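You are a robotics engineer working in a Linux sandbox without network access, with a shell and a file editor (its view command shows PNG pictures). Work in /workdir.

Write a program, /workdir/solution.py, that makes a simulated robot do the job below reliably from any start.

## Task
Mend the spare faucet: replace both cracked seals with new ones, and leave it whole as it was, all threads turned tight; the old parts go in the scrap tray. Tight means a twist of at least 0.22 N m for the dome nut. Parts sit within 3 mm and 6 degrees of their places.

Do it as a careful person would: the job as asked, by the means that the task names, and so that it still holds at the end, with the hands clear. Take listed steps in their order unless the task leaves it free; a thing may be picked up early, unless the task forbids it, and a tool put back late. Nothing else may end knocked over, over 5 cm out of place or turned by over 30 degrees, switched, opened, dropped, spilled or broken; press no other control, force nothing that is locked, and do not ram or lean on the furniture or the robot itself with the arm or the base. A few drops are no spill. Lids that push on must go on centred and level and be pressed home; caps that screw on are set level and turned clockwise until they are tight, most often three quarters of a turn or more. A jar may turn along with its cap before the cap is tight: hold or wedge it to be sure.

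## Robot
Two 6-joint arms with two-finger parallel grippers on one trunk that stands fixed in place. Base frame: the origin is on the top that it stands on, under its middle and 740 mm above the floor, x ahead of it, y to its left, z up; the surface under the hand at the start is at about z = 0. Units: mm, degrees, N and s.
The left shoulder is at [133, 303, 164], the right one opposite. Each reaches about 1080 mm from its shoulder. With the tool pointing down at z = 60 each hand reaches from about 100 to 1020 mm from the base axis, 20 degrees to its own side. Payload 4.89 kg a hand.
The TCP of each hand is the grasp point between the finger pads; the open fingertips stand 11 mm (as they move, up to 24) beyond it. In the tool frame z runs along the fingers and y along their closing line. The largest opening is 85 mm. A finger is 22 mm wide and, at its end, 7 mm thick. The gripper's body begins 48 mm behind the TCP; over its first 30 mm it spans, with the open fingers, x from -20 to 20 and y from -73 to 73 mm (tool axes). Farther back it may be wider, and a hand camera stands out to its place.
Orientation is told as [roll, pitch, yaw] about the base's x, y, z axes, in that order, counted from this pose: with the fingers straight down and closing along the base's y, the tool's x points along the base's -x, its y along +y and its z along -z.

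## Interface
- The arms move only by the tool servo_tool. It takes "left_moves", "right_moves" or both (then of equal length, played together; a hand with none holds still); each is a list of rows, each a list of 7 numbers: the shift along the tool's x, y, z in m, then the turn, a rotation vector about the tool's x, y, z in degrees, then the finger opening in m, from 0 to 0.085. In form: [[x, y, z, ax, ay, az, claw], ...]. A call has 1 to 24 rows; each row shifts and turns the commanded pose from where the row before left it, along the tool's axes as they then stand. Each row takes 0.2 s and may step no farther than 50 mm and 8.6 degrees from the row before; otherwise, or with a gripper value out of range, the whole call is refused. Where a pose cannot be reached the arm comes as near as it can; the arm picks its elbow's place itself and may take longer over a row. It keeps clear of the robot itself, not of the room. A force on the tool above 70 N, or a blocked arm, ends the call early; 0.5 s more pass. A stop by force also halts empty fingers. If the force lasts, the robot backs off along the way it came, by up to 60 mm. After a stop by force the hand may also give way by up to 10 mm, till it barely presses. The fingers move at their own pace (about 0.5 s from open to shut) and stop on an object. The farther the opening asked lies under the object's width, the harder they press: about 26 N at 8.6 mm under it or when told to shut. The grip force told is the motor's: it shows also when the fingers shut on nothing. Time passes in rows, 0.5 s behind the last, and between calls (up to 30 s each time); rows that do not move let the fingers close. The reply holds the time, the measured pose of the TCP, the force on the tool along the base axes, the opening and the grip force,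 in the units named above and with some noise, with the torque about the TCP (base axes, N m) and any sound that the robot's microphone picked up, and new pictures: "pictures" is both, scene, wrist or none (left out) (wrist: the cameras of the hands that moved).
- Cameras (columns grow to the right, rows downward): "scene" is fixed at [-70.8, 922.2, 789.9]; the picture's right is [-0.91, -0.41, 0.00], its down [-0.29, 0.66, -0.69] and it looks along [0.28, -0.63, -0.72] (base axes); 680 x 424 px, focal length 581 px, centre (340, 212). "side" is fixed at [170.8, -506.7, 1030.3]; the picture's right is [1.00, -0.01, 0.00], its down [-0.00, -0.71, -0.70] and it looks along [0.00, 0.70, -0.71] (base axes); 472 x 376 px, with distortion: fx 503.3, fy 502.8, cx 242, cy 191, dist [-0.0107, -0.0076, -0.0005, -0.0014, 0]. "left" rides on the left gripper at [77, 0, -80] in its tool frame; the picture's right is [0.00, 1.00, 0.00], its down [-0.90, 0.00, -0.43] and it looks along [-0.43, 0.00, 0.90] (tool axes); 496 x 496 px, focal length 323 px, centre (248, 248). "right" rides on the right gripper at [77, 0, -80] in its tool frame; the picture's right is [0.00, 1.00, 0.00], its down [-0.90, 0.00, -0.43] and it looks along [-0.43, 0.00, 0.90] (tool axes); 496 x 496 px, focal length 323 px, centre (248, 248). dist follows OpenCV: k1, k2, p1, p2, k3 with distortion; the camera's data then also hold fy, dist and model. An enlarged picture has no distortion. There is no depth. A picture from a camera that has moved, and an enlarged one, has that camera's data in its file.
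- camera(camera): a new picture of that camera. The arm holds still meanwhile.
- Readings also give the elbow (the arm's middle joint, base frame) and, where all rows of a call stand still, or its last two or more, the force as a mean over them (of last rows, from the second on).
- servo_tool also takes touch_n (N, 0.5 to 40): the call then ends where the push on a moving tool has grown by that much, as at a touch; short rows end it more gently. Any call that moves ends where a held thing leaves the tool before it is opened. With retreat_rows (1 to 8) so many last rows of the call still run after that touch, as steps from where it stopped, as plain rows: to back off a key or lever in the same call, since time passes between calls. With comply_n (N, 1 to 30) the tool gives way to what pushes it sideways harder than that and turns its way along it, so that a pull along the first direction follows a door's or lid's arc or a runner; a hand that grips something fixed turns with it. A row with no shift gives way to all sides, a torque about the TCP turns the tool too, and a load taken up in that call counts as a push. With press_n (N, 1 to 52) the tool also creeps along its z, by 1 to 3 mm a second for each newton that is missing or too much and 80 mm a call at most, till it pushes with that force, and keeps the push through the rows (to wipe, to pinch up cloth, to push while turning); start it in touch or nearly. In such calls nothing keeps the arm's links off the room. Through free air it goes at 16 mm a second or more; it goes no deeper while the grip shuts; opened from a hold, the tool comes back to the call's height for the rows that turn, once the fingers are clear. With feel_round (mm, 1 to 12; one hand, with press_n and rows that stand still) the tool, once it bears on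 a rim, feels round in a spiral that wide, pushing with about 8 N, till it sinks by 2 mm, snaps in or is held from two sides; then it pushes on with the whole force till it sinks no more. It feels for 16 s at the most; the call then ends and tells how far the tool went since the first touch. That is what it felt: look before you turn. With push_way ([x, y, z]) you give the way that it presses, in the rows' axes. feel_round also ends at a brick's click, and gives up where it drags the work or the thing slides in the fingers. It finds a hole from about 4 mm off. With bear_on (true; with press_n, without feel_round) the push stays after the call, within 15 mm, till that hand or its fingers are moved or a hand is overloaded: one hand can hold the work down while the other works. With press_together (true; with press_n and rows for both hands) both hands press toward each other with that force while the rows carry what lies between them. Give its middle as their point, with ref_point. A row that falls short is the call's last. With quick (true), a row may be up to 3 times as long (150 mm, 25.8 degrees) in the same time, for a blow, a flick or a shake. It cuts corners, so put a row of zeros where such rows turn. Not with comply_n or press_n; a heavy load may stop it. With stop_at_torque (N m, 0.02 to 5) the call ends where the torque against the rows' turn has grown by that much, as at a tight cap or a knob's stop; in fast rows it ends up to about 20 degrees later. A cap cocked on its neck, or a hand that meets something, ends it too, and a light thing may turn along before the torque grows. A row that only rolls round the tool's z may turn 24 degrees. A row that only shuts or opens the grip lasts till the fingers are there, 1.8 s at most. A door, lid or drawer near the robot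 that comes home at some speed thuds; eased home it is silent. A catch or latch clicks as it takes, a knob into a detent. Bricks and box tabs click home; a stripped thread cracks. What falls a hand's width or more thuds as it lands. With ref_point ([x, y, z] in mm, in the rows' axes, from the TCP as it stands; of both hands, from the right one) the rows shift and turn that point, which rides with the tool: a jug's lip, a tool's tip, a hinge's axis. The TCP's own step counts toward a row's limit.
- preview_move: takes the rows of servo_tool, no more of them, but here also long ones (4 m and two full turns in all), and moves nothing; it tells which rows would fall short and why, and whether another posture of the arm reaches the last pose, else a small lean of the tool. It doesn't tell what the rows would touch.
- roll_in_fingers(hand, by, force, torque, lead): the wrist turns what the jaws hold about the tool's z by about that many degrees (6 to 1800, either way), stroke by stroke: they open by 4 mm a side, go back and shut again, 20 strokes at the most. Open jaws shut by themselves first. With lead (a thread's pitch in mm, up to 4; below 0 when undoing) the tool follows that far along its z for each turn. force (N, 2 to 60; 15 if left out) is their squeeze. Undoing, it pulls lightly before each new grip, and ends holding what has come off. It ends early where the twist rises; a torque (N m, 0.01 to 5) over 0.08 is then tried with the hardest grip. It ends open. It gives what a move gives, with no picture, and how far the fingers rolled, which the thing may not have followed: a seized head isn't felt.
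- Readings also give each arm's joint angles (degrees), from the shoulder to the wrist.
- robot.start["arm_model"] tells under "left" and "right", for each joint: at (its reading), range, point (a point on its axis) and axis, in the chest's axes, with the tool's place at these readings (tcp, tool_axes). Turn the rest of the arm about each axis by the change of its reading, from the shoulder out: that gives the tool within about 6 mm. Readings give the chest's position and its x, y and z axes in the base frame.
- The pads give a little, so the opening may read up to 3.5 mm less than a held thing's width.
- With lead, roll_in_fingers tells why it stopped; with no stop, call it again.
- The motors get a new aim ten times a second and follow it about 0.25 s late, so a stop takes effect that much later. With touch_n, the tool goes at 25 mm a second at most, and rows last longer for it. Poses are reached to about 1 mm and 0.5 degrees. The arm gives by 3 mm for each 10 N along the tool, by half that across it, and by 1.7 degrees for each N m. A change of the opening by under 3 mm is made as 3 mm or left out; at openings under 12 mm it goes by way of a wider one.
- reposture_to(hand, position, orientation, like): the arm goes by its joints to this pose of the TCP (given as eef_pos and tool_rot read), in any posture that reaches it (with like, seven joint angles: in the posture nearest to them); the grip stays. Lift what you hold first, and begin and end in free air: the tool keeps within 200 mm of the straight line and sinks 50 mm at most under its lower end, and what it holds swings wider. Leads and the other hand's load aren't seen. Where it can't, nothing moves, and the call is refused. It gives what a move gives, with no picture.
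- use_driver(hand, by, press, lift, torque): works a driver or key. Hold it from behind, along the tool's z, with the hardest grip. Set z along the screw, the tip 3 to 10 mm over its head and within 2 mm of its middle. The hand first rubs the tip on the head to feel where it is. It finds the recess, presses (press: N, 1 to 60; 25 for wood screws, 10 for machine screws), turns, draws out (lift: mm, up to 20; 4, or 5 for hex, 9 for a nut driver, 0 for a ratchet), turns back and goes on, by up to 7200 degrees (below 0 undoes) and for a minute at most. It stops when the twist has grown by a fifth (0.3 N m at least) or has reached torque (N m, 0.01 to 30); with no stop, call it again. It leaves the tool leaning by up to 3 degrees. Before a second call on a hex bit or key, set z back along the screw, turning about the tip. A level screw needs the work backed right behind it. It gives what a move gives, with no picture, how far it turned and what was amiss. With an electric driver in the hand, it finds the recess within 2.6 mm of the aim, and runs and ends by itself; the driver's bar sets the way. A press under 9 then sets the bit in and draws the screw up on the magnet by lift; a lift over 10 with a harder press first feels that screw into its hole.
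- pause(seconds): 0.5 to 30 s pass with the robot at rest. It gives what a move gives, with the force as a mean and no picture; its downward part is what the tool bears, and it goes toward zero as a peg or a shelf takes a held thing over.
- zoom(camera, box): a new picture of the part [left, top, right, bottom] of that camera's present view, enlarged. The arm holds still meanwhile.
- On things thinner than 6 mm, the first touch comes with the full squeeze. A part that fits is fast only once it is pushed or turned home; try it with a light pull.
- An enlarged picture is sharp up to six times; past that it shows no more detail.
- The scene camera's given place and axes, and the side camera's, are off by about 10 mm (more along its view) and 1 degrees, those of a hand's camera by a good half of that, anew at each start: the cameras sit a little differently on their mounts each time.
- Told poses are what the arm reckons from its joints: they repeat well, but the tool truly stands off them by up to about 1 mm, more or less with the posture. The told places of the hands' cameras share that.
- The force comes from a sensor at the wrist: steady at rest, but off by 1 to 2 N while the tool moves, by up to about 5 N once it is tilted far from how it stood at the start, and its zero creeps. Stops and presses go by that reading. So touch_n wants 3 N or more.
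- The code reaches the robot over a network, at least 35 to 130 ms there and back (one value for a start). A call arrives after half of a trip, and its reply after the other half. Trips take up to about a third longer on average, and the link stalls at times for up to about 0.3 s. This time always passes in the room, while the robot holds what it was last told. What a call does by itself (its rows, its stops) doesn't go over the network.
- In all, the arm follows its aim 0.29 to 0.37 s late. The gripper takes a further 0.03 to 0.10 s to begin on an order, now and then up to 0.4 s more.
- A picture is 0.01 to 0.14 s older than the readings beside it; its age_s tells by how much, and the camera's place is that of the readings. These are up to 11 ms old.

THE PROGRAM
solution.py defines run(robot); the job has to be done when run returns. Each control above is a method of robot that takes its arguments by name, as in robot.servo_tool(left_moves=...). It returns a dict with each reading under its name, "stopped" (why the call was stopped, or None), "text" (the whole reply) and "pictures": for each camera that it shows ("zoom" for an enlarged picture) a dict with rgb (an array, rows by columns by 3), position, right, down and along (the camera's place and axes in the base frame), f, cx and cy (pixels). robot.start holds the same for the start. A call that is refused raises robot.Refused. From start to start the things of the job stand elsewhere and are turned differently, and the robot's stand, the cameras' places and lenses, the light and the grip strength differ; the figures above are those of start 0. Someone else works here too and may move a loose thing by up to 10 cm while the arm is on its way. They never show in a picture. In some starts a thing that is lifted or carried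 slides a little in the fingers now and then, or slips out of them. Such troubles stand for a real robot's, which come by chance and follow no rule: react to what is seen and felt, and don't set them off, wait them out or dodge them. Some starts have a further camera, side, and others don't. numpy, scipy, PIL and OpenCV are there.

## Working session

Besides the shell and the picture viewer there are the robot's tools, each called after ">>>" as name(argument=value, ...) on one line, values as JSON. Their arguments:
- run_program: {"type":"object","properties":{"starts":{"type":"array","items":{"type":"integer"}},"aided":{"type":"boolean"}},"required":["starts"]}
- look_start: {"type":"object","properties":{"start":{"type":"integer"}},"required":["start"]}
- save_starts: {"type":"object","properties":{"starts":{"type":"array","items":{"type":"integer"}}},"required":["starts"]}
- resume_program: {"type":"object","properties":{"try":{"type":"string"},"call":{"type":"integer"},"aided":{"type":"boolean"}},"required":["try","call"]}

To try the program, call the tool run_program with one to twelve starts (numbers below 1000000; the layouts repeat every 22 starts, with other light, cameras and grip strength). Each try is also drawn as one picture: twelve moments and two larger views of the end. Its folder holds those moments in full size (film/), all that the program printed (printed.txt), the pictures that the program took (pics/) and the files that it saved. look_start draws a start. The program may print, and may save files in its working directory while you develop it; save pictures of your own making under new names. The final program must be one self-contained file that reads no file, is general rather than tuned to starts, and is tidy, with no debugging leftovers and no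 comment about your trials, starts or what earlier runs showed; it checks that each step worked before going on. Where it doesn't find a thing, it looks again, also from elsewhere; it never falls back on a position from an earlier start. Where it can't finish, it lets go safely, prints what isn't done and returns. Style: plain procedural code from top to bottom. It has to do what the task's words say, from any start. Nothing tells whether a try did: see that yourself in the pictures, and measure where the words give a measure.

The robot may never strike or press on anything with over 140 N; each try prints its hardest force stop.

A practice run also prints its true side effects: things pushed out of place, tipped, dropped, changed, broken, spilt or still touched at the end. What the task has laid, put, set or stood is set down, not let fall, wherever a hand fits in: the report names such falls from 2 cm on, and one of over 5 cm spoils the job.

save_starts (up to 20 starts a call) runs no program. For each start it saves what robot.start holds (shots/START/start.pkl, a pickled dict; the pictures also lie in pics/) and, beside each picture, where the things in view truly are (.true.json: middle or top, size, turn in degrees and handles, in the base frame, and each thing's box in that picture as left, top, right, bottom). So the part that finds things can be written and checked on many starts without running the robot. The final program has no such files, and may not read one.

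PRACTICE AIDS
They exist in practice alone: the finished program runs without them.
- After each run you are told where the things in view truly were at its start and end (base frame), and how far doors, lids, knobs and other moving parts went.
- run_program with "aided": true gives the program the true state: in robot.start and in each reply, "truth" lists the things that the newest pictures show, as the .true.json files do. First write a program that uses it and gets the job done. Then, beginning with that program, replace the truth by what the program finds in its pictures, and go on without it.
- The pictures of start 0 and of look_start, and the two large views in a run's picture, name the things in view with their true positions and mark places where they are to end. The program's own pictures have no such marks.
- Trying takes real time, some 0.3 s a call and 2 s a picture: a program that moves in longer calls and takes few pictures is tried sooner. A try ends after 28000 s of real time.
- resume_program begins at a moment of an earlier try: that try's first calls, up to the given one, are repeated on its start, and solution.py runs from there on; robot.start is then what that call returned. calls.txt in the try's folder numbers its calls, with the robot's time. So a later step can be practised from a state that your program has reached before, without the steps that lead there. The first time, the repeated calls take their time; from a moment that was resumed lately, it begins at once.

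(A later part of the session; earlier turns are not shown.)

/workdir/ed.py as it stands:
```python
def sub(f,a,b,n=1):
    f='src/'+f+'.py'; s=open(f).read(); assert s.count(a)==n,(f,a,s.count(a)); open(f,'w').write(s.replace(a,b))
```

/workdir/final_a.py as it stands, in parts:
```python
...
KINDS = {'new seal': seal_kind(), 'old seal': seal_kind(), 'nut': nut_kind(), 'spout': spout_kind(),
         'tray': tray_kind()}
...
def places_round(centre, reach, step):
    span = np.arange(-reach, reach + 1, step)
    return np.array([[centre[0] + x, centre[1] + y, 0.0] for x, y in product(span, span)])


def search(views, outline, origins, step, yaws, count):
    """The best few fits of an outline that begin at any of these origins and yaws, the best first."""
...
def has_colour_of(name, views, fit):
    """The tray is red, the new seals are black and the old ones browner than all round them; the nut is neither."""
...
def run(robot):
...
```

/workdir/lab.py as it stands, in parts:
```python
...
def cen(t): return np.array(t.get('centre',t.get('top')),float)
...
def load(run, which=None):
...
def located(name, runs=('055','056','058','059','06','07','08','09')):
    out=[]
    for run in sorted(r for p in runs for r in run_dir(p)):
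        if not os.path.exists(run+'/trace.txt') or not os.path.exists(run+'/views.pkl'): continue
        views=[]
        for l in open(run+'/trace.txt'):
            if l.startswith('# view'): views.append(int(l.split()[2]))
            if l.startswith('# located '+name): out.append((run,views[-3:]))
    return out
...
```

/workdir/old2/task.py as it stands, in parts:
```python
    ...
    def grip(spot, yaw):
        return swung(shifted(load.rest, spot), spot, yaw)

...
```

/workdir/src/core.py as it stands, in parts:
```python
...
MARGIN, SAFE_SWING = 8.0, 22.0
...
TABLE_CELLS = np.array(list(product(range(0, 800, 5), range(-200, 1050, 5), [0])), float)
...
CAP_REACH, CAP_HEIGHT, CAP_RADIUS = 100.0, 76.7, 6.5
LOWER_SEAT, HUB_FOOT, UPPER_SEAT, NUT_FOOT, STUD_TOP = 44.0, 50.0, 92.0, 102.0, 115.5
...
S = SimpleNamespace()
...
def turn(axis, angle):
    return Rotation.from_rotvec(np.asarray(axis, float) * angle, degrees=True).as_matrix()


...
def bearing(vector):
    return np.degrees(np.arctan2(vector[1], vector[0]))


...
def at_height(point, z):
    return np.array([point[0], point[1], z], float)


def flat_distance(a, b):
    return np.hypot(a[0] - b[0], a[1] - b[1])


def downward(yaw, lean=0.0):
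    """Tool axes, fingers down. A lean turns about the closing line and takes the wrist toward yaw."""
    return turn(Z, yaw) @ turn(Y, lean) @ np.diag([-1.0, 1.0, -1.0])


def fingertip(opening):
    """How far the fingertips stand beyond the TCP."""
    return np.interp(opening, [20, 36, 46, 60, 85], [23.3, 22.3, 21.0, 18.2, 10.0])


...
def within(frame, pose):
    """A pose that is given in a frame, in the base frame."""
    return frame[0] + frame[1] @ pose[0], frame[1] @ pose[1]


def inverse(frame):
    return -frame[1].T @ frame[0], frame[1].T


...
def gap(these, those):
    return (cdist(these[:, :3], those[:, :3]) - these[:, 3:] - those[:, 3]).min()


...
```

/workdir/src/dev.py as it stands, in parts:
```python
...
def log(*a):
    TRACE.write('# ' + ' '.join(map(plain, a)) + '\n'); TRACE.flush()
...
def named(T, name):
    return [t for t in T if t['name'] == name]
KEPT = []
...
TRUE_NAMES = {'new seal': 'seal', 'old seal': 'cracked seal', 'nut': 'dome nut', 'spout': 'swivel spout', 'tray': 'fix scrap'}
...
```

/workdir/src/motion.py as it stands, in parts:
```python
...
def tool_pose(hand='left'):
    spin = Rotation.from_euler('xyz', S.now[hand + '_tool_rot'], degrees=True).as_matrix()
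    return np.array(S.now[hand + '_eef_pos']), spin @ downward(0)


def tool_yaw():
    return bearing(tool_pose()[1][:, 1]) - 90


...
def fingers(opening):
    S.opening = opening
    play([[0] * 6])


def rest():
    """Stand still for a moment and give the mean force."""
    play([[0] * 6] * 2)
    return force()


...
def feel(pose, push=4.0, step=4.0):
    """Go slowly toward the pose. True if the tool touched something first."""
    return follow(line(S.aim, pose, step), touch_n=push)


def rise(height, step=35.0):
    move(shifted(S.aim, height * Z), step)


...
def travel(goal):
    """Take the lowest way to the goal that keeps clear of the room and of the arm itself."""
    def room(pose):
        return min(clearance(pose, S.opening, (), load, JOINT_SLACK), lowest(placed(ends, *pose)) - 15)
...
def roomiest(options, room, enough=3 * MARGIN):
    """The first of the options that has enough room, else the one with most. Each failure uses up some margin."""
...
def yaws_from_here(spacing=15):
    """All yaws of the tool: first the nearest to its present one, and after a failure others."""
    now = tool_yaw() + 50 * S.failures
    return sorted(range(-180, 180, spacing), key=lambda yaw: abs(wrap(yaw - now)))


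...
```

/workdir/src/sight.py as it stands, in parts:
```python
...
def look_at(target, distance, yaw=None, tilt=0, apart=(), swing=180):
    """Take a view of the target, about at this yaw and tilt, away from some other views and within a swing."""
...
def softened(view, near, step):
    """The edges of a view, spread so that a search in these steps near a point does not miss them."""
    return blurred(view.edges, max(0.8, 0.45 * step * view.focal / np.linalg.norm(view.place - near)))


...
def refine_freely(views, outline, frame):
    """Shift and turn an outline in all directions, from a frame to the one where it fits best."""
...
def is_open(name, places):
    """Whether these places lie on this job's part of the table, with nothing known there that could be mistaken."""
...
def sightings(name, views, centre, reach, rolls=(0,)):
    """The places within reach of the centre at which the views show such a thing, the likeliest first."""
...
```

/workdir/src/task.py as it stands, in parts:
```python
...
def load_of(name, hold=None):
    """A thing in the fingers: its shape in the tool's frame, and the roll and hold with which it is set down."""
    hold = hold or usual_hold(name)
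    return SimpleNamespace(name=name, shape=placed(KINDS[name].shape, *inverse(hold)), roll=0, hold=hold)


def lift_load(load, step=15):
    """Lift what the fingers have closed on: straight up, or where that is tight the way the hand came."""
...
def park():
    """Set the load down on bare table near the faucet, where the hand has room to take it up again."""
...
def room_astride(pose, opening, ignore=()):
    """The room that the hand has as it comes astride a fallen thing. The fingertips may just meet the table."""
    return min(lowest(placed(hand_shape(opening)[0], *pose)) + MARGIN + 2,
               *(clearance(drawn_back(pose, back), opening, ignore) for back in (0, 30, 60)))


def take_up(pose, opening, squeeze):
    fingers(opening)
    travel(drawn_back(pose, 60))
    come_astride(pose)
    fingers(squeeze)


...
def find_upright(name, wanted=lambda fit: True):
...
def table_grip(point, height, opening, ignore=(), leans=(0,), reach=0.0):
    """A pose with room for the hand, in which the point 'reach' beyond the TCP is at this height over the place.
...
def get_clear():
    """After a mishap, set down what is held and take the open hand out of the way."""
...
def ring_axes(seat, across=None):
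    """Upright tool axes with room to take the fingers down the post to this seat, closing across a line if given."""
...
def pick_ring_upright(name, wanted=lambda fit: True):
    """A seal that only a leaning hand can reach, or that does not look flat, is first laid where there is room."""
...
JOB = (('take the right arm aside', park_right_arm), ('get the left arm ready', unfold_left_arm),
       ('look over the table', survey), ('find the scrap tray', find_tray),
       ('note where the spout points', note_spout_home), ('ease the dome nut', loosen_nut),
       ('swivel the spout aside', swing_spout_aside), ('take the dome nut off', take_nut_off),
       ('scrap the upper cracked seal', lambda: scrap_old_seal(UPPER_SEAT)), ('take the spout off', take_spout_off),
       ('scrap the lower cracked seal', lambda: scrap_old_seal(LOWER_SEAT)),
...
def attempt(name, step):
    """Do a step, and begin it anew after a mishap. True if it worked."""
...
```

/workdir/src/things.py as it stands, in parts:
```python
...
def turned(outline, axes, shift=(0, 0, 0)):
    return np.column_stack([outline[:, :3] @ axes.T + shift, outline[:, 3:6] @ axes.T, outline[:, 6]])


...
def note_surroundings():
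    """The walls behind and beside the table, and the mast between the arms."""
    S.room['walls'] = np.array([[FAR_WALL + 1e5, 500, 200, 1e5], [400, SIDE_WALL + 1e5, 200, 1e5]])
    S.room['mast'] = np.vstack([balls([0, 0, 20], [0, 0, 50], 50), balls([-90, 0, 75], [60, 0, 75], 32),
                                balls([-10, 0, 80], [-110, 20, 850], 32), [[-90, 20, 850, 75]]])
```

View /workdir/o.png

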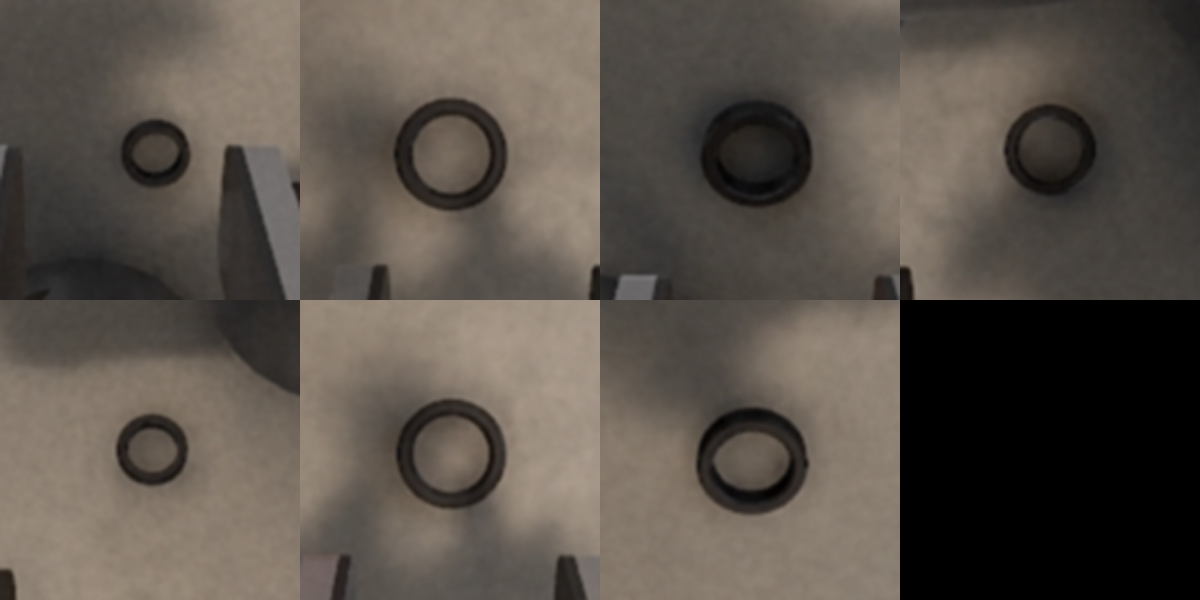

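```bash
cd /workdir && ls runs | sed 's/_start.*//' | uniq -c | tail -22 | tr '\n' ';'; echo; for d in runs/07[0-9]_* runs/08[0-4]_*; do [ -f $d/trace.txt ] || continue; grep -q GREMLIN $d/trace.txt && continue; grep -q "GREMLIN" $d/solution.py && continue; grep -H "TROUBLE.*not in the fingers" $d/trace.txt | sed 's/runs\///; s/\/trace.txt//'; done
```

```text
      1 065;      1 066;      1 067;      8 068;      8 069;      2 070;      1 071;     10 072;      1 073;      8 074;      2 075;      2 076;      2 077;      1 078;      1 079;      1 080;      1 081;      2 082;      2 083;     12 084;     12 085;     12 086;
070_start127:# TROUBLE the nut is not in the fingers [435.2, 669.0, 24.9]
072_start133:# TROUBLE the new seal is not in the fingers [226.2, 8.0, 74.0]
072_start133:# TROUBLE the nut is not in the fingers [344.8, 693.5, 133.8]
072_start135:# TROUBLE the nut is not in the fingers [399.8, 687.8, 149.9]
072_start137:# TROUBLE the new seal is not in the fingers [100.2, 156.8, 27.7]
072_start141:# TROUBLE the new seal is not in the fingers [585.6, 710.5, 74.7]
074_start145:# TROUBLE the nut is not in the fingers [385.7, 668.1, 99.0]
074_start145:# TROUBLE the nut is not in the fingers [406.3, 637.0, 72.5]
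074_start146:# TROUBLE the new seal is not in the fingers [211.8, 193.7, 24.5]
074_start147:# TROUBLE the spout is not in the fingers [290.6, 485.4, 163.1]
074_start149:# TROUBLE the spout is not in the fingers [434.1, 818.9, 77.3]
076_start143:# TROUBLE the spout is not in the fingers [283.3, 930.4, 84.1]
077_start143:# TROUBLE the spout is not in the fingers [436.0, 817.5, 84.1]
077_start143:# TROUBLE the spout is not in the fingers [260.0, 569.9, 162.0]
077_start143:# TROUBLE the spout is not in the fingers [265.7, 569.9, 168.7]
077_start143:# TROUBLE the spout is not in the fingers [263.1, 578.2, 186.2]
077_start147:# TROUBLE the spout is not in the fingers [435.0, 717.2, 74.7]
077_start147:# TROUBLE the spout is not in the fingers [295.7, 484.8, 169.2]
077_start147:# TROUBLE the spout is not in the fingers [99.4, 1050.9, 35.9]
078_start148:# TROUBLE the spout is not in the fingers [432.8, 772.3, 36.1]
078_start148:# TROUBLE the spout is not in the fingers [398.7, 679.2, 36.3]
078_start148:# TROUBLE the spout is not in the fingers [397.6, 678.9, 37.2]
078_start148:# TROUBLE the spout is not in the fingers [398.5, 678.5, 36.9]
078_start148:# TROUBLE the spout is not in the fingers [410.7, 683.8, 36.6]
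082_start148:# TROUBLE the spout is not in the fingers [295.6, 485.2, 169.2]
082_start148:# TROUBLE the spout is not in the fingers [283.6, 487.5, 176.4]
082_start148:# TROUBLE the spout is not in the fingers [290.3, 477.5, 166.2]
082_start148:# TROUBLE the spout is not in the fingers [305.2, 494.7, 180.7]
082_start148:# TROUBLE the spout is not in the fingers [284.6, 480.3, 166.9]
083_start148:# TROUBLE the spout is not in the fingers [284.0, 488.0, 176.3]
083_start149:# TROUBLE the spout is not in the fingers [252.5, 574.1, 176.3]
083_start149:# TROUBLE the spout is not in the fingers [259.9, 562.8, 165.5]
083_start149:# TROUBLE the spout is not in the fingers [391.5, 839.7, 84.7]
083_start149:# TROUBLE the spout is not in the fingers [275.0, 580.5, 181.3]
084_start155:# TROUBLE the new seal is not in the fingers [254.7, 621.1, 178.0]
084_start157:# TROUBLE the new seal is not in the fingers [254.4, 520.2, 143.0]
084_start159:# TROUBLE the nut is not in the fingers [430.7, 623.7, 73.6]
```

```bash
cd /workdir && cp -r src old4 && cat > t31.py <<'E'
exec(open('lab.py').read())
from multiprocessing import Pool
def job(run):
    out=[]
    try: K,_=load(run,())
    except Exception as e: return out
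    idx=[]
    for i,k in enumerate(K):
        for t in k['truth']:
            if t['name'] in('dome nut','seal') and cen(t)[2]<25 and cen(t)[2]>0 and np.linalg.norm(np.array(k['picture']['position'])-cen(t))<275:
                d=cen(t)-np.array(k['picture']['position'])
                if d@np.array(k['picture']['along'])/np.linalg.norm(d)>0.99: idx.append((i,t))
    K,V=load(run,[i for i,_ in idx])
    for (i,t),(j,u) in zip(idx,idx[1:]):
        if j!=i+1 or t['name']!=u['name']: continue
        vs=[V[i],V[j]]
        f=search(vs,KINDS['new seal'].lies[0].outline,places_round(cen(t),12,4),4,(0,),1)
        if f:
            f[0].roll=0
            out.append((t['name'],round(cen(t)[2]),round(f[0].score,2),int(has_colour_of('new seal',vs,f[0])),run[5:],i))
    return out
if __name__=='__main__':
    runs=[r for r in sorted(glob.glob('runs/0[678]*')) if os.path.exists(r+'/views.pkl') and r[5:8]>='068']
    R=sum(Pool(8).map(job,runs),[])
    for n in ('dome nut','seal'):
        s=sorted([r for r in R if r[0]==n],key=lambda r:r[2],reverse=n!='seal'); print(n,len(s)); print(*s[:10],sep='\n')
E
nproc; time python t31.py; python - <<'E'
import pickle
K=pickle.load(open('/workdir/runs/085_start168/views.pkl','rb'))
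print([t for t in K[-1]['truth']][:3])
E
```

```text
2
dome nut 157
('dome nut', 14, np.float64(0.4), 0, '072_start136', 35)
('dome nut', 14, np.float64(0.38), 0, '072_start135', 53)
('dome nut', 14, np.float64(0.38), 0, '072_start135', 54)
('dome nut', 14, np.float64(0.38), 0, '084_start156', 39)
('dome nut', 14, np.float64(0.37), 0, '069_start127', 35)
('dome nut', 14, np.float64(0.37), 0, '085_start169', 17)
('dome nut', 14, np.float64(0.36), 0, '068_start117', 61)
('dome nut', 14, np.float64(0.36), 0, '085_start165', 66)
('dome nut', 14, np.float64(0.36), 0, '085_start171', 60)
('dome nut', 14, np.float64(0.35), 0, '085_start167', 77)
seal 325
('seal', 17, np.float64(0.07), 0, '084_start155', 43)
('seal', 17, np.float64(0.19), 0, '071_start124', 34)
('seal', 17, np.float64(0.22), 0, '071_start124', 47)
('seal', 20, np.float64(0.37), 1, '085_start168', 27)
('seal', 20, np.float64(0.37), 1, '085_start168', 40)
('seal', 20, np.float64(0.38), 1, '085_start168', 37)
('seal', 20, np.float64(0.39), 1, '085_start168', 34)
('seal', 20, np.float64(0.41), 1, '085_start168', 30)
('seal', 5, np.float64(0.42), 1, '074_start142', 36)
('seal', 5, np.float64(0.5), 1, '084_start156', 36)
[{'name': 'seal', 'centre': [310.0, 369.0, 20.0], 'size': [36.0, 36.0, 10.0], 'yaw': -89.0, 'tilt': 42, 'foot_top_z': [4.0, 36.0]}, {'name': 'swivel spout', 'centre': [463.0, 746.0, 28.0], 'size': [188.0, 46.0, 78.0], 'yaw': 0.0, 'tilt': 13, 'foot_top_z': [-31.0, 87.0]}, {'name': 'seal', 'centre': [346.0, 91.0, 5.0], 'size': [36.0, 36.0, 10.0], 'yaw': 82.0, 'tilt': 0, 'foot_top_z': [0.0, 10.0]}]
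real	0m25.836s
user	0m46.985s
sys	0m3.538s
```

```bash
cd /workdir && python - <<'E'
from ed import sub
sub('sight','''            for fit in sightings(name, close, rough.origin, 6 * KINDS[name].step, rolls)[:1]:
                fit.views = close
''','''            for fit in sightings(name, close, rough.origin, 6 * KINDS[name].step, rolls)[:1]:
                if name == 'nut' and is_flat_seal(close, fit.origin):
                    break
                fit.views = close
''')
sub('sight','''def darkest(views, origin):''','''def is_flat_seal(views, place):
    """A seal in shadow can pass for the nut, but the nut never fits a seal's outline well."""
    outline = KINDS['new seal'].lies[0].outline
    return any(fit.score > 0.48 for fit in search(views, outline, places_round(place, 12, 4), 4, (0,), 1))


def darkest(views, origin):''')
sub('sight','''def refine_freely(views, outline, frame):
    """Shift and turn an outline in all directions, from a frame to the one where it fits best."""
    def moved(x):
        axes = frame[1] @ turn(x[3:] * [3, 1, 1], 1)
''','''def refine_freely(views, outline, frame, sizes=(7, 4, 2), levers=(3, 1, 1)):
    """Shift and turn an outline in all directions, from a frame to the one where it fits best."""
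    def moved(x):
        axes = frame[1] @ turn(x[3:] * levers, 1)
''')
sub('sight','''    for size in (7, 4, 2):
        fields = [softened(view, frame[0], size)''','''    for size in sizes:
        fields = [softened(view, frame[0], size)''')
sub('sight','''def check_still_there(name, fit):''','''def middle_of(name, frame):
    return frame[0] + frame[1] @ KINDS[name].grip


def fit_perched(name, views, centre, reach):
    """The best fit of a seal or the nut that lies on or against the faucet, between post and handles or beside them."""
    def may_be(middle):
        return (abs(np.cross(S.along, middle - S.post)[2]) < 62
                and min(flat_distance(middle, S.post + side * CAP_REACH * S.along) for side in (-1, 0, 1)) > 30)
    kind, fits = KINDS[name], []
    places = np.array([place for place in places_round(centre, reach, 4) if may_be(place)])
    for roll, (cant, height) in product(kind.lies, PERCHES):
        axes = turn(S.along, cant) @ turn(Z, bearing(S.along)) @ turn(X, roll)
        outline, foot = kind.lies[roll].outline, (height + kind.grip[2]) * Z - axes @ kind.grip
        for rough in search(views, turned(outline, axes, foot), places, 4, range(0, 360, 360 if roll != 90 else 20), 2):
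            frame = within((rough.origin, turn(Z, rough.yaw)), (foot, axes))
            fit = refine_freely(views, outline, frame, (3, 1.5), (4, 4, 4))
            fit.middle, fit.worth = middle_of(name, fit.frame), fit.score / kind.lies[roll].score
            fits.append(fit)
    return max((fit for fit in fits if may_be(fit.middle) and fit.middle[2] > 10), key=lambda fit: fit.worth,
               default=None)


def check_still_there(name, fit):''')
sub('core','''TIGHTEN_TO = 0.3
''','''TIGHTEN_TO = 0.3

# How a small thing may come to rest on the faucet: its cant about the faucet's length, and the height of its foot.
PERCHES = ((0, 33), (0, 20), (35, 27), (-35, 27), (40, 12), (-40, 12))
''')
E
cat > src/exp3.py <<'E'


# ---- drops at the faucet
class TooLong(Exception): pass
def truly(name):
    T = S.robot.camera(camera='scene').get('truth', [])
    return [t for t in named(T, TRUE_NAMES[name])]
def cen(t): return np.array(t.get('centre', t.get('top')), float)
def drop_round(name, rng):
    S.failures = 0
    if name == 'nut':
        fit = find_upright('nut')
        pose = table_grip(fit.origin, 23.5, 60, ('nut',))
        take_up(pose, 60, 25); lift_load(load_of('nut'))
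    else:
        pick_ring_upright(name)
    while True:
        off = rng.uniform(-75, 75) * S.along + rng.uniform(-25, 25) * np.cross(Z, S.along)
        if np.linalg.norm(off) > 26 and gap(np.array([[*(S.post + off)[:2], 90, 12]]), S.room['spout'][3:]) > 0: break
    low = rng.random() < 0.5 and 42 < abs(off @ S.along) < 60
    over = at_height(S.post + off, 175), ring_axes(UPPER_SEAT)
    travel(over)
    feel((at_height(over[0], 95 if low else 150), over[1]), 4, 5)
    log('DROP', name, off, tool_pose()[0][2])
    S.load = None
    fingers(60); rest(); rest(); rise(90); fingers(85)
    views = [look_at(S.post + 40 * Z, 300, 0, 15)]
    T = [t for t in named(KEPT[-1]['truth'], TRUE_NAMES[name]) + truly(name)]
    T = [t for t in T if all(flat_distance(cen(t), p) > 15 for p in S.places[name])]
    if not T: return log('LANDED', name, 'unseen')
    t = min(T, key=lambda t: flat_distance(cen(t), S.post)); c = cen(t); d = c - S.post
    log('LANDED', name, c, 'along', d @ S.along, 'across', np.cross(S.along, d)[2], 'tilt', t.get('tilt'))
    if c[2] < -5: return
    flat = c[2] < (21 if name == 'nut' else 7) and is_open(name, c[None])[0]
    if flat or abs(np.cross(S.along, d)[2]) > 70:
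        return S.places[name].append(at_height(c, 0))
    n = len(KEPT)
    views += [look_at(S.post + 40 * Z, 300, yaw, tilt) for yaw, tilt in ((-90, 15), (180, -15))]
    close = []
    for tilt in (0, -15, 15):
        close.append(look_at(c, 220, None, tilt, close))
    log('PERCHED', name, n - 1, c, t.get('tilt'))
    fit = SimpleNamespace(middle=c, frame=(c - KINDS[name].grip, np.eye(3)))
    if c[2] < 60: take_perched(name, fit)
def take_perched(name, fit):
    kind = KINDS[name]
    poses = [(fit.middle - (fingertip(36) - 2) * axes[:, 2], axes) for lean in (0, 15, -15, 30, -30) for axes in
             [downward(yaw, lean) for yaw in yaws_from_here()]]
    pose = roomiest(poses, lambda pose: min(room_astride(pose, kind.opening, ('faucet',)), room_astride(pose, kind.opening) + 16), MARGIN)
    take_up(pose, kind.opening, kind.squeeze)
    lift_load(load_of(name, within(inverse((fit.middle - kind.grip, turn(Z, tool_yaw()))), S.aim)), 10)
    park()
    log('RETRIEVED', name)
def run(robot):
    S.robot, S.now, S.opening, S.load = robot, robot.start, 85.0, None
    S.room, S.places, S.views = {}, defaultdict(list), []
    S.mount_error, S.bare = np.zeros(6), np.zeros(len(TABLE_CELLS), bool)
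    S.shoulder = np.add(robot.start['chest position'], robot.start['arm_model']['left']['point'][0])
    S.aim = tool_pose()
    note_surroundings()
    for name, step in JOB[:8]:
        if not attempt(name, step): return
    rng = np.random.default_rng(int(robot.start['pictures']['left']['rgb'].sum()))
    for name in ('new seal', 'nut', 'new seal') * 6:
        if len(KEPT) > 62: break
        if not S.places[name]: continue
        try: drop_round(name, rng)
        except (Trouble, robot.Refused) as trouble:
            log('TROUBLE', trouble, tool_pose()[0]); S.failures = 0; get_clear()
plain_round = look_round
def look_round(guess):
    for index, view in enumerate(plain_round(guess)):
        yield view
        if index >= 2: return
E
cat src/core.py src/things.py src/motion.py src/sight.py src/dev.py src/task.py src/exp3.py > solution.py; python -c "import ast;ast.parse(open('solution.py').read())"
```

```text
(no output)
```

>>> run_program(starts=[186,187,188,189,190,191,192,193,194,195,196,197], aided=true)

```text
start 186: the program ran to its end; ended at 680 s after 443 calls; force stops 0; side effects: none; picture: runs/088_start186/film.png
truly, at the start (base frame, mm): seal middle [86.0, 200.0, 5.0], turned -116.0 degrees; swivel spout middle [226.0, 455.0, 89.0], turned -114.0 degrees; seal middle [183.0, -100.0, 5.0], turned 30.0 degrees; dome nut middle [255.0, 520.0, 115.0], turned -90.0 degrees; cracked seal middle [255.0, 520.0, 97.0], turned -90.0 degrees; fix scrap top [212.0, 274.0, 4.0], turned -41.0 degrees; leaflet middle [573.0, 263.0, 133.0], turned -79.0 degrees; spares block middle [250.0, 45.0, 10.0], turned -90.0 degrees; vent cap middle [315.0, -175.0, 8.0], turned -90.0 degrees; seedling pot middle [240.0, -215.0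, 24.0], turned -90.0 degrees; seedling pot middle [313.0, -255.0, 24.0], turned -90.0 degrees
truly, at the end (base frame, mm): seal middle [419.0, 565.0, 5.0], turned -115.0 degrees; swivel spout middle [305.0, 469.0, 88.0], turned -46.0 degrees; seal middle [174.0, 412.0, 17.0], turned -85.0 degrees; dome nut middle [393.0, 485.0, 14.0], turned -42.0 degrees; cracked seal middle [255.0, 519.0, 97.0], turned -21.0 degrees; fix scrap top [212.0, 274.0, 4.0], turned -41.0 degrees; leaflet middle [573.0, 263.0, 133.0], turned -79.0 degrees; seedling pot middle [313.0, -335.0, 24.0], turned -90.0 degrees; scrap tray middle [212.0, 274.0, 11.0], turned -41.0 degrees; seedling pot middle [313.0, -255.0, 24.0], turned -90.0 degrees; pot deck middle [435.0, -325.0, 13.0], turned -90.0 degrees; seedling pot middle [240.0, -375.0, 24.0], turned -90.0 degrees; seedling pot middle [240.0, -295.0, 24.0], turned -90.0 degrees; leaflet middle [630.0, -500.0, 133.0], turned -90.0 degrees

start 187: the program ran to its end; ended at 525 s after 311 calls; force stops 0; side effects: none; picture: runs/088_start187/film.png
truly, at the start (base frame, mm): seal middle [345.0, 178.0, 5.0], turned 90.0 degrees; swivel spout middle [226.0, 555.0, 89.0], turned -114.0 degrees; seal middle [392.0, 404.0, 5.0], turned 3.0 degrees; dome nut middle [255.0, 620.0, 115.0], turned -90.0 degrees; fix scrap top [184.0, 312.0, 4.0], turned -84.0 degrees; vent cap middle [315.0, -75.0, 8.0], turned -90.0 degrees; spares block middle [250.0, 145.0, 10.0], turned -90.0 degrees; seedling pot middle [313.0, -155.0, 24.0], turned -90.0 degrees; seedling pot middle [240.0, -115.0, 24.0], turned -90.0 degrees; leaflet middle [571.0, 325.0, 133.0], turned -96.0 degrees; seedling pot middle [240.0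, -195.0, 24.0], turned -90.0 degrees; seedling pot middle [313.0, -235.0, 24.0], turned -90.0 degrees; pot deck middle [435.0, -225.0, 13.0], turned -90.0 degrees
truly, at the end (base frame, mm):

start 188: the program ran to its end; ended at 673 s after 438 calls; force stops 0; side effects: none; picture: runs/088_start188/film.png
truly, at the start (base frame, mm): seal middle [175.0, 320.0, 5.0], turned 129.0 degrees; swivel spout middle [226.0, 455.0, 89.0], turned -114.0 degrees; seal middle [30.0, 171.0, 5.0], turned -10.0 degrees; dome nut middle [255.0, 520.0, 115.0], turned -90.0 degrees; cracked seal middle [255.0, 520.0, 97.0], turned -90.0 degrees; fix scrap top [312.0, 261.0, 4.0], turned -94.0 degrees; spares block middle [250.0, 45.0, 10.0], turned -90.0 degrees; scrap tray middle [312.0, 261.0, 11.0], turned -94.0 degrees; leaflet middle [598.0, 294.0, 133.0], turned -84.0 degrees; vent cap middle [315.0, -175.0, 8.0], turned -90.0 degrees; seedling pot middle [313.0, -255.0, 24.0], turned -90.0 degrees
truly, at the end (base frame, mm): seal middle [25.0, 692.0, 5.0], turned 117.0 degrees; swivel spout middle [305.0, 469.0, 88.0], turned -46.0 degrees; seal middle [30.0, 171.0, 5.0], turned -10.0 degrees; dome nut middle [375.0, 494.0, 14.0], turned 30.0 degrees; cracked seal middle [255.0, 519.0, 97.0], turned -21.0 degrees; fix scrap top [312.0, 261.0, 4.0], turned -94.0 degrees; scrap tray middle [312.0, 261.0, 11.0], turned -94.0 degrees; leaflet middle [598.0, 294.0, 133.0], turned -84.0 degrees; seedling pot middle [313.0, -335.0, 24.0], turned -90.0 degrees; seedling pot middle [313.0, -255.0, 24.0], turned -90.0 degrees; pot deck middle [435.0, -325.0, 13.0], turned -90.0 degrees; seedling pot middle [240.0, -375.0, 24.0], turned -90.0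 degrees; seedling pot middle [240.0, -295.0, 24.0], turned -90.0 degrees; leaflet middle [630.0, -500.0, 133.0], turned -90.0 degrees

start 189: the program ran to its end; ended at 725 s after 430 calls; force stops 0; side effects: none; picture: runs/088_start189/film.png
truly, at the start (base frame, mm): seal middle [170.0, 367.0, 5.0], turned 100.0 degrees; swivel spout middle [226.0, 555.0, 89.0], turned -114.0 degrees; seal middle [235.0, 278.0, 5.0], turned 71.0 degrees; dome nut middle [255.0, 620.0, 115.0], turned -90.0 degrees; cracked seal middle [255.0, 620.0, 97.0], turned -90.0 degrees; fix scrap top [302.0, 415.0, 4.0], turned 36.0 degrees; vent cap middle [315.0, -75.0, 8.0], turned -90.0 degrees; seedling pot middle [313.0, -155.0, 24.0], turned -90.0 degrees; leaflet middle [516.0, 275.0, 133.0], turned -91.0 degrees; seedling pot middle [240.0, -115.0, 24.0], turned -90.0 degrees; spares block middle [250.0, 145.0, 10.0], turned -90.0 degrees; seedling pot middle [240.0, -195.0, 24.0], turned -90.0 degrees; seedling pot middle [313.0, -235.0, 24.0], turned -90.0 degrees; pot deck middle [435.0, -225.0, 13.0], turned -90.0 degrees
truly, at the end (base frame, mm): seal middle [170.0, 367.0, 5.0], turned 100.0 degrees; swivel spout middle [270.0, 550.0, 87.0], turned -78.0 degrees; seal middle [195.0, 401.0, 5.0], turned 90.0 degrees; dome nut middle [444.0, 700.0, 14.0], turned -11.0 degrees; cracked seal middle [255.0, 619.0, 97.0], turned -53.0 degrees; fix scrap top [302.0, 415.0, 4.0], turned 36.0 degrees; scrap tray middle [302.0, 415.0, 11.0], turned 36.0 degrees; leaflet middle [516.0, 275.0, 133.0], turned -91.0 degrees; leaflet middle [630.0, -400.0, 133.0], turned -90.0 degrees; seedling pot middle [313.0, -235.0, 24.0], turned -90.0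 degrees; propagator trough middle [270.0, -440.0, 30.0], turned -90.0 degrees; seedling pot middle [240.0, -275.0, 24.0], turned -90.0 degrees; pot deck middle [435.0, -225.0, 13.0], turned -90.0 degrees

start 190: the program ran to its end; ended at 662 s after 428 calls; force stops 0; side effects: none; picture: runs/088_start190/film.png
truly, at the start (base frame, mm): seal middle [212.0, 191.0, 5.0], turned -64.0 degrees; swivel spout middle [226.0, 455.0, 89.0], turned -114.0 degrees; seal middle [346.0, 91.0, 5.0], turned 82.0 degrees; dome nut middle [255.0, 520.0, 115.0], turned -90.0 degrees; cracked seal middle [255.0, 520.0, 97.0], turned -90.0 degrees; fix scrap top [347.0, 335.0, 4.0], turned -90.0 degrees; leaflet middle [552.0, 302.0, 133.0], turned -84.0 degrees; spares block middle [250.0, 45.0, 10.0], turned -90.0 degrees; vent cap middle [315.0, -175.0, 8.0], turned -90.0 degrees; scrap tray middle [347.0, 335.0, 11.0], turned -90.0 degrees; seedling pot middle [240.0, -215.0, 24.0], turned -90.0 degrees; seedling pot middle [313.0, -255.0, 24.0], turned -90.0 degrees
truly, at the end (base frame, mm): seal middle [278.0, 588.0, 45.0], turned -73.0 degrees; swivel spout middle [304.0, 468.0, 87.0], turned -47.0 degrees; seal middle [272.0, 548.0, 57.0], turned 179.0 degrees; dome nut middle [273.0, 577.0, 64.0], turned 9.0 degrees; cracked seal middle [256.0, 520.0, 98.0], turned -22.0 degrees; fix scrap top [347.0, 335.0, 4.0], turned -90.0 degrees; scrap tray middle [347.0, 335.0, 11.0], turned -90.0 degrees; leaflet middle [552.0, 302.0, 133.0], turned -84.0 degrees; seedling pot middle [313.0, -335.0, 24.0], turned -90.0 degrees; seedling pot middle [313.0, -255.0, 24.0], turned -90.0 degrees; pot deck middle [435.0, -325.0, 13.0], turned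 -90.0 degrees; seedling pot middle [240.0, -375.0, 24.0], turned -90.0 degrees; seedling pot middle [240.0, -295.0, 24.0], turned -90.0 degrees; leaflet middle [629.0, -500.0, 133.0], turned -90.0 degrees

start 191: the program ran to its end; ended at 754 s after 508 calls; force stops 0; side effects: fix seal0 on the floor; picture: runs/088_start191/film.png
truly, at the start (base frame, mm): seal middle [347.0, 113.0, 5.0], turned -28.0 degrees; swivel spout middle [226.0, 455.0, 89.0], turned -114.0 degrees; seal middle [103.0, 179.0, 5.0], turned -150.0 degrees; dome nut middle [255.0, 520.0, 115.0], turned -90.0 degrees; cracked seal middle [255.0, 520.0, 97.0], turned -90.0 degrees; fix scrap top [164.0, 304.0, 4.0], turned -179.0 degrees; spares block middle [250.0, 45.0, 10.0], turned -90.0 degrees; leaflet middle [587.0, 252.0, 133.0], turned -99.0 degrees; vent cap middle [315.0, -175.0, 8.0], turned -90.0 degrees; seedling pot middle [240.0, -215.0, 24.0], turned -90.0 degrees
truly, at the end (base frame, mm): seal middle [-676.0, -999.0, -723.0], turned -123.0 degrees; swivel spout middle [307.0, 470.0, 87.0], turned -44.0 degrees; seal middle [263.0, 578.0, 45.0], turned 11.0 degrees; dome nut middle [536.0, 595.0, 14.0], turned -178.0 degrees; cracked seal middle [255.0, 519.0, 97.0], turned -20.0 degrees; fix scrap top [164.0, 304.0, 4.0], turned -179.0 degrees; scrap tray middle [164.0, 304.0, 11.0], turned -179.0 degrees; seedling pot middle [313.0, -335.0, 24.0], turned -90.0 degrees; seedling pot middle [313.0, -255.0, 24.0], turned -90.0 degrees; pot deck middle [435.0, -325.0, 13.0], turned -90.0 degrees; seedling pot middle [240.0, -375.0, 24.0], turned -90.0 degrees; seedling pot middle [240.0, -295.0, 24.0], turned -90.0 degrees; leaflet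 middle [629.0, -500.0, 133.0], turned -90.0 degrees

start 192: the program ran to its end; ended at 747 s after 443 calls; force stops 0; side effects: none; picture: runs/088_start192/film.png
truly, at the start (base frame, mm): seal middle [323.0, 191.0, 5.0], turned 120.0 degrees; swivel spout middle [226.0, 455.0, 89.0], turned -114.0 degrees; seal middle [162.0, 50.0, 5.0], turned 6.0 degrees; dome nut middle [255.0, 520.0, 115.0], turned -90.0 degrees; cracked seal middle [255.0, 520.0, 97.0], turned -90.0 degrees; fix scrap top [181.0, 221.0, 4.0], turned 165.0 degrees; spares block middle [250.0, 45.0, 10.0], turned -90.0 degrees; leaflet middle [550.0, 307.0, 133.0], turned -77.0 degrees; scrap tray middle [181.0, 221.0, 11.0], turned 165.0 degrees; vent cap middle [315.0, -175.0, 8.0], turned -90.0 degrees
truly, at the end (base frame, mm): seal middle [418.0, 683.0, 5.0], turned -120.0 degrees; swivel spout middle [305.0, 469.0, 87.0], turned -45.0 degrees; seal middle [196.0, 518.0, 16.0], turned 170.0 degrees; dome nut middle [376.0, 588.0, 14.0], turned -36.0 degrees; cracked seal middle [255.0, 519.0, 97.0], turned -21.0 degrees; fix scrap top [181.0, 221.0, 4.0], turned 165.0 degrees; leaflet middle [550.0, 307.0, 133.0], turned -77.0 degrees; seedling pot middle [313.0, -335.0, 24.0], turned -90.0 degrees; seedling pot middle [313.0, -255.0, 24.0], turned -90.0 degrees; pot deck middle [435.0, -325.0, 13.0], turned -90.0 degrees; seedling pot middle [240.0, -375.0, 24.0], turned -90.0 degrees; seedling pot middle [240.0, -295.0, 24.0], turned -90.0 degrees; leaflet middle [629.0, -500.0, 133.0], turned -90.0 degrees

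start 193: the program ran to its end; ended at 614 s after 363 calls; force stops 0; side effects: none; picture: runs/088_start193/film.png
truly, at the start (base frame, mm): seal middle [140.0, 133.0, 5.0], turned 69.0 degrees; swivel spout middle [226.0, 555.0, 89.0], turned -114.0 degrees; seal middle [390.0, 116.0, 5.0], turned 90.0 degrees; dome nut middle [255.0, 620.0, 115.0], turned -90.0 degrees; cracked seal middle [255.0, 620.0, 97.0], turned -90.0 degrees; fix scrap top [229.0, 354.0, 4.0], turned -56.0 degrees; vent cap middle [315.0, -75.0, 8.0], turned -90.0 degrees; leaflet middle [564.0, 328.0, 133.0], turned -94.0 degrees
truly, at the end (base frame, mm): seal middle [140.0, 133.0, 5.0], turned 69.0 degrees; swivel spout middle [257.0, 548.0, 87.0], turned -88.0 degrees; seal middle [218.0, 457.0, 5.0], turned -1.0 degrees; dome nut middle [325.0, 705.0, 14.0], turned 101.0 degrees; cracked seal middle [255.0, 620.0, 49.0], turned -80.0 degrees; cracked seal middle [255.0, 619.0, 98.0], turned -63.0 degrees; fix scrap top [229.0, 354.0, 4.0], turned -56.0 degrees; scrap tray middle [229.0, 354.0, 11.0], turned -56.0 degrees; spares block middle [250.0, 145.0, 10.0], turned -90.0 degrees; leaflet middle [564.0, 328.0, 133.0], turned -94.0 degrees; leaflet middle [630.0, -400.0, 133.0], turned -90.0 degrees; seedling pot middle [313.0, -235.0, 24.0], turned -90.0 degrees; propagator trough middle [270.0, -440.0, 30.0], turned -90.0 degrees; seedling pot middle [240.0, -275.0, 24.0], turned -90.0 degrees; pot deck middle [435.0, -225.0, 13.0], turned -90.0 degrees

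start 194: the program ran to its end; ended at 404 s after 240 calls; force stops 0; side effects: fix seal0 on the floor; fix seal1 on the floor; picture: runs/088_start194/film.png
truly, at the start (base frame, mm): seal middle [340.0, 251.0, 5.0], turned -21.0 degrees; swivel spout middle [226.0, 555.0, 89.0], turned -114.0 degrees; seal middle [104.0, 144.0, 5.0], turned 166.0 degrees; dome nut middle [255.0, 620.0, 115.0], turned -90.0 degrees; cracked seal middle [255.0, 620.0, 97.0], turned -90.0 degrees; fix scrap top [199.0, 324.0, 4.0], turned 41.0 degrees; vent cap middle [315.0, -75.0, 8.0], turned -90.0 degrees; seedling pot middle [313.0, -155.0, 24.0], turned -90.0 degrees; seedling pot middle [240.0, -115.0, 24.0], turned -90.0 degrees; spares block middle [250.0, 145.0, 10.0], turned -90.0 degrees; seedling pot middle [240.0, -195.0, 24.0], turned -90.0 degrees; seedling pot middle [313.0, -235.0, 24.0], turned -90.0 degrees; pot deck middle [435.0, -225.0, 13.0], turned -90.0 degrees; leaflet middle [572.0, 332.0, 133.0], turned -102.0 degrees
truly, at the end (base frame, mm): seal middle [-479.0, 664.0, -723.0], turned -3.0 degrees; swivel spout middle [258.0, 548.0, 87.0], turned -87.0 degrees; seal middle [-1.0, 931.0, -735.0], turned 126.0 degrees; dome nut middle [236.0, 674.0, 54.0], turned -39.0 degrees; cracked seal middle [255.0, 619.0, 98.0], turned -63.0 degrees; fix scrap top [199.0, 324.0, 4.0], turned 41.0 degrees; leaflet middle [572.0, 332.0, 133.0], turned -102.0 degrees; scrap tray middle [199.0, 324.0, 11.0], turned 41.0 degrees; leaflet middle [630.0, -400.0, 133.0], turned -90.0 degrees; seedling pot middle [313.0, -235.0, 24.0], turned -90.0 degrees; propagator trough middle [270.0, -440.0, 30.0], turned -90.0 degrees; seedling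 pot middle [240.0, -275.0, 24.0], turned -90.0 degrees; pot deck middle [435.0, -225.0, 13.0], turned -90.0 degrees

start 195: the program ran to its end; ended at 702 s after 384 calls; force stops 0; side effects: none; picture: runs/088_start195/film.png
truly, at the start (base frame, mm): seal middle [207.0, 427.0, 5.0], turned 160.0 degrees; swivel spout middle [226.0, 555.0, 89.0], turned -114.0 degrees; seal middle [259.0, 300.0, 5.0], turned 120.0 degrees; dome nut middle [255.0, 620.0, 115.0], turned -90.0 degrees; cracked seal middle [255.0, 620.0, 97.0], turned -90.0 degrees; fix scrap top [141.0, 181.0, 4.0], turned 89.0 degrees; vent cap middle [315.0, -75.0, 8.0], turned -90.0 degrees; seedling pot middle [313.0, -155.0, 24.0], turned -90.0 degrees; seedling pot middle [240.0, -115.0, 24.0], turned -90.0 degrees; spares block middle [250.0, 145.0, 10.0], turned -90.0 degrees; seedling pot middle [240.0, -195.0, 24.0], turned -90.0 degrees; seedling pot middle [313.0, -235.0, 24.0], turned -90.0 degrees; pot deck middle [435.0, -225.0, 13.0], turned -90.0 degrees
truly, at the end (base frame, mm): seal middle [176.0, 660.0, 5.0], turned 66.0 degrees; swivel spout middle [258.0, 548.0, 87.0], turned -88.0 degrees; seal middle [259.0, 300.0, 5.0], turned 120.0 degrees; dome nut middle [356.0, 473.0, 14.0], turned -101.0 degrees; cracked seal middle [255.0, 620.0, 49.0], turned -79.0 degrees; cracked seal middle [255.0, 619.0, 98.0], turned -63.0 degrees; fix scrap top [141.0, 181.0, 4.0], turned 89.0 degrees; leaflet middle [493.0, 409.0, 133.0], turned -86.0 degrees; spares block middle [250.0, 145.0, 10.0], turned -90.0 degrees; scrap tray middle [141.0, 181.0, 11.0], turned 89.0 degrees; leaflet middle [630.0, -400.0, 133.0], turned -90.0 degrees; seedling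 pot middle [313.0, -235.0, 24.0], turned -90.0 degrees; propagator trough middle [270.0, -440.0, 30.0], turned -90.0 degrees; seedling pot middle [240.0, -275.0, 24.0], turned -90.0 degrees; pot deck middle [435.0, -225.0, 13.0], turned -90.0 degrees

start 196: the program ran to its end; ended at 629 s after 395 calls; force stops 0; side effects: none; picture: runs/088_start196/film.png
truly, at the start (base frame, mm): seal middle [365.0, 87.0, 5.0], turned -174.0 degrees; swivel spout middle [226.0, 455.0, 89.0], turned -114.0 degrees; seal middle [167.0, 227.0, 5.0], turned 115.0 degrees; dome nut middle [255.0, 520.0, 115.0], turned -90.0 degrees; cracked seal middle [255.0, 520.0, 97.0], turned -90.0 degrees; fix scrap top [288.0, 204.0, 4.0], turned -23.0 degrees; spares block middle [250.0, 45.0, 10.0], turned -90.0 degrees; scrap tray middle [288.0, 204.0, 11.0], turned -23.0 degrees; leaflet middle [572.0, 330.0, 133.0], turned -84.0 degrees; vent cap middle [315.0, -175.0, 8.0], turned -90.0 degrees; seedling pot middle [240.0, -215.0, 24.0], turned -90.0 degrees; seedling pot middle [313.0, -255.0, 24.0], turned -90.0 degrees
truly, at the end (base frame, mm): seal middle [365.0, 87.0, 5.0], turned -174.0 degrees; swivel spout middle [306.0, 469.0, 88.0], turned -45.0 degrees; seal middle [505.0, 665.0, 17.0], turned 119.0 degrees; dome nut middle [-6.0, 671.0, 14.0], turned 126.0 degrees; cracked seal middle [255.0, 519.0, 97.0], turned -21.0 degrees; fix scrap top [288.0, 204.0, 4.0], turned -23.0 degrees; seedling pot middle [313.0, -335.0, 24.0], turned -90.0 degrees; seedling pot middle [313.0, -255.0, 24.0], turned -90.0 degrees; pot deck middle [435.0, -325.0, 13.0], turned -90.0 degrees; seedling pot middle [240.0, -375.0, 24.0], turned -90.0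 degrees; seedling pot middle [240.0, -295.0, 24.0], turned -90.0 degrees; leaflet middle [630.0, -500.0, 133.0], turned -90.0 degrees

start 197: the program ran to its end; ended at 765 s after 450 calls; force stops 0; side effects: none; picture: runs/088_start197/film.png
truly, at the start (base frame, mm): seal middle [97.0, 91.0, 5.0], turned 124.0 degrees; swivel spout middle [226.0, 455.0, 89.0], turned -114.0 degrees; seal middle [214.0, -73.0, 5.0], turned 0.0 degrees; dome nut middle [255.0, 520.0, 115.0], turned -90.0 degrees; cracked seal middle [255.0, 520.0, 97.0], turned -90.0 degrees; leaflet middle [455.0, 307.0, 133.0], turned -93.0 degrees; spares block middle [250.0, 45.0, 10.0], turned -90.0 degrees; scrap tray middle [226.0, 246.0, 11.0], turned -151.0 degrees
truly, at the end (base frame, mm): seal middle [97.0, 91.0, 5.0], turned 124.0 degrees; swivel spout middle [286.0, 455.0, 87.0], turned -65.0 degrees; dome nut middle [716.0, 424.0, 14.0], turned 26.0 degrees; cracked seal middle [255.0, 519.0, 98.0], turned -30.0 degrees; fix scrap top [226.0, 246.0, 4.0], turned -151.0 degrees; leaflet middle [455.0, 307.0, 133.0], turned -93.0 degrees; seedling pot middle [313.0, -335.0, 24.0], turned -90.0 degrees; seedling pot middle [313.0, -255.0, 24.0], turned -90.0 degrees; pot deck middle [435.0, -325.0, 13.0], turned -90.0 degrees; seedling pot middle [240.0, -375.0, 24.0], turned -90.0 degrees; seedling pot middle [240.0, -295.0, 24.0], turned -90.0 degrees; leaflet middle [629.0, -500.0, 133.0], turned -90.0 degrees
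```

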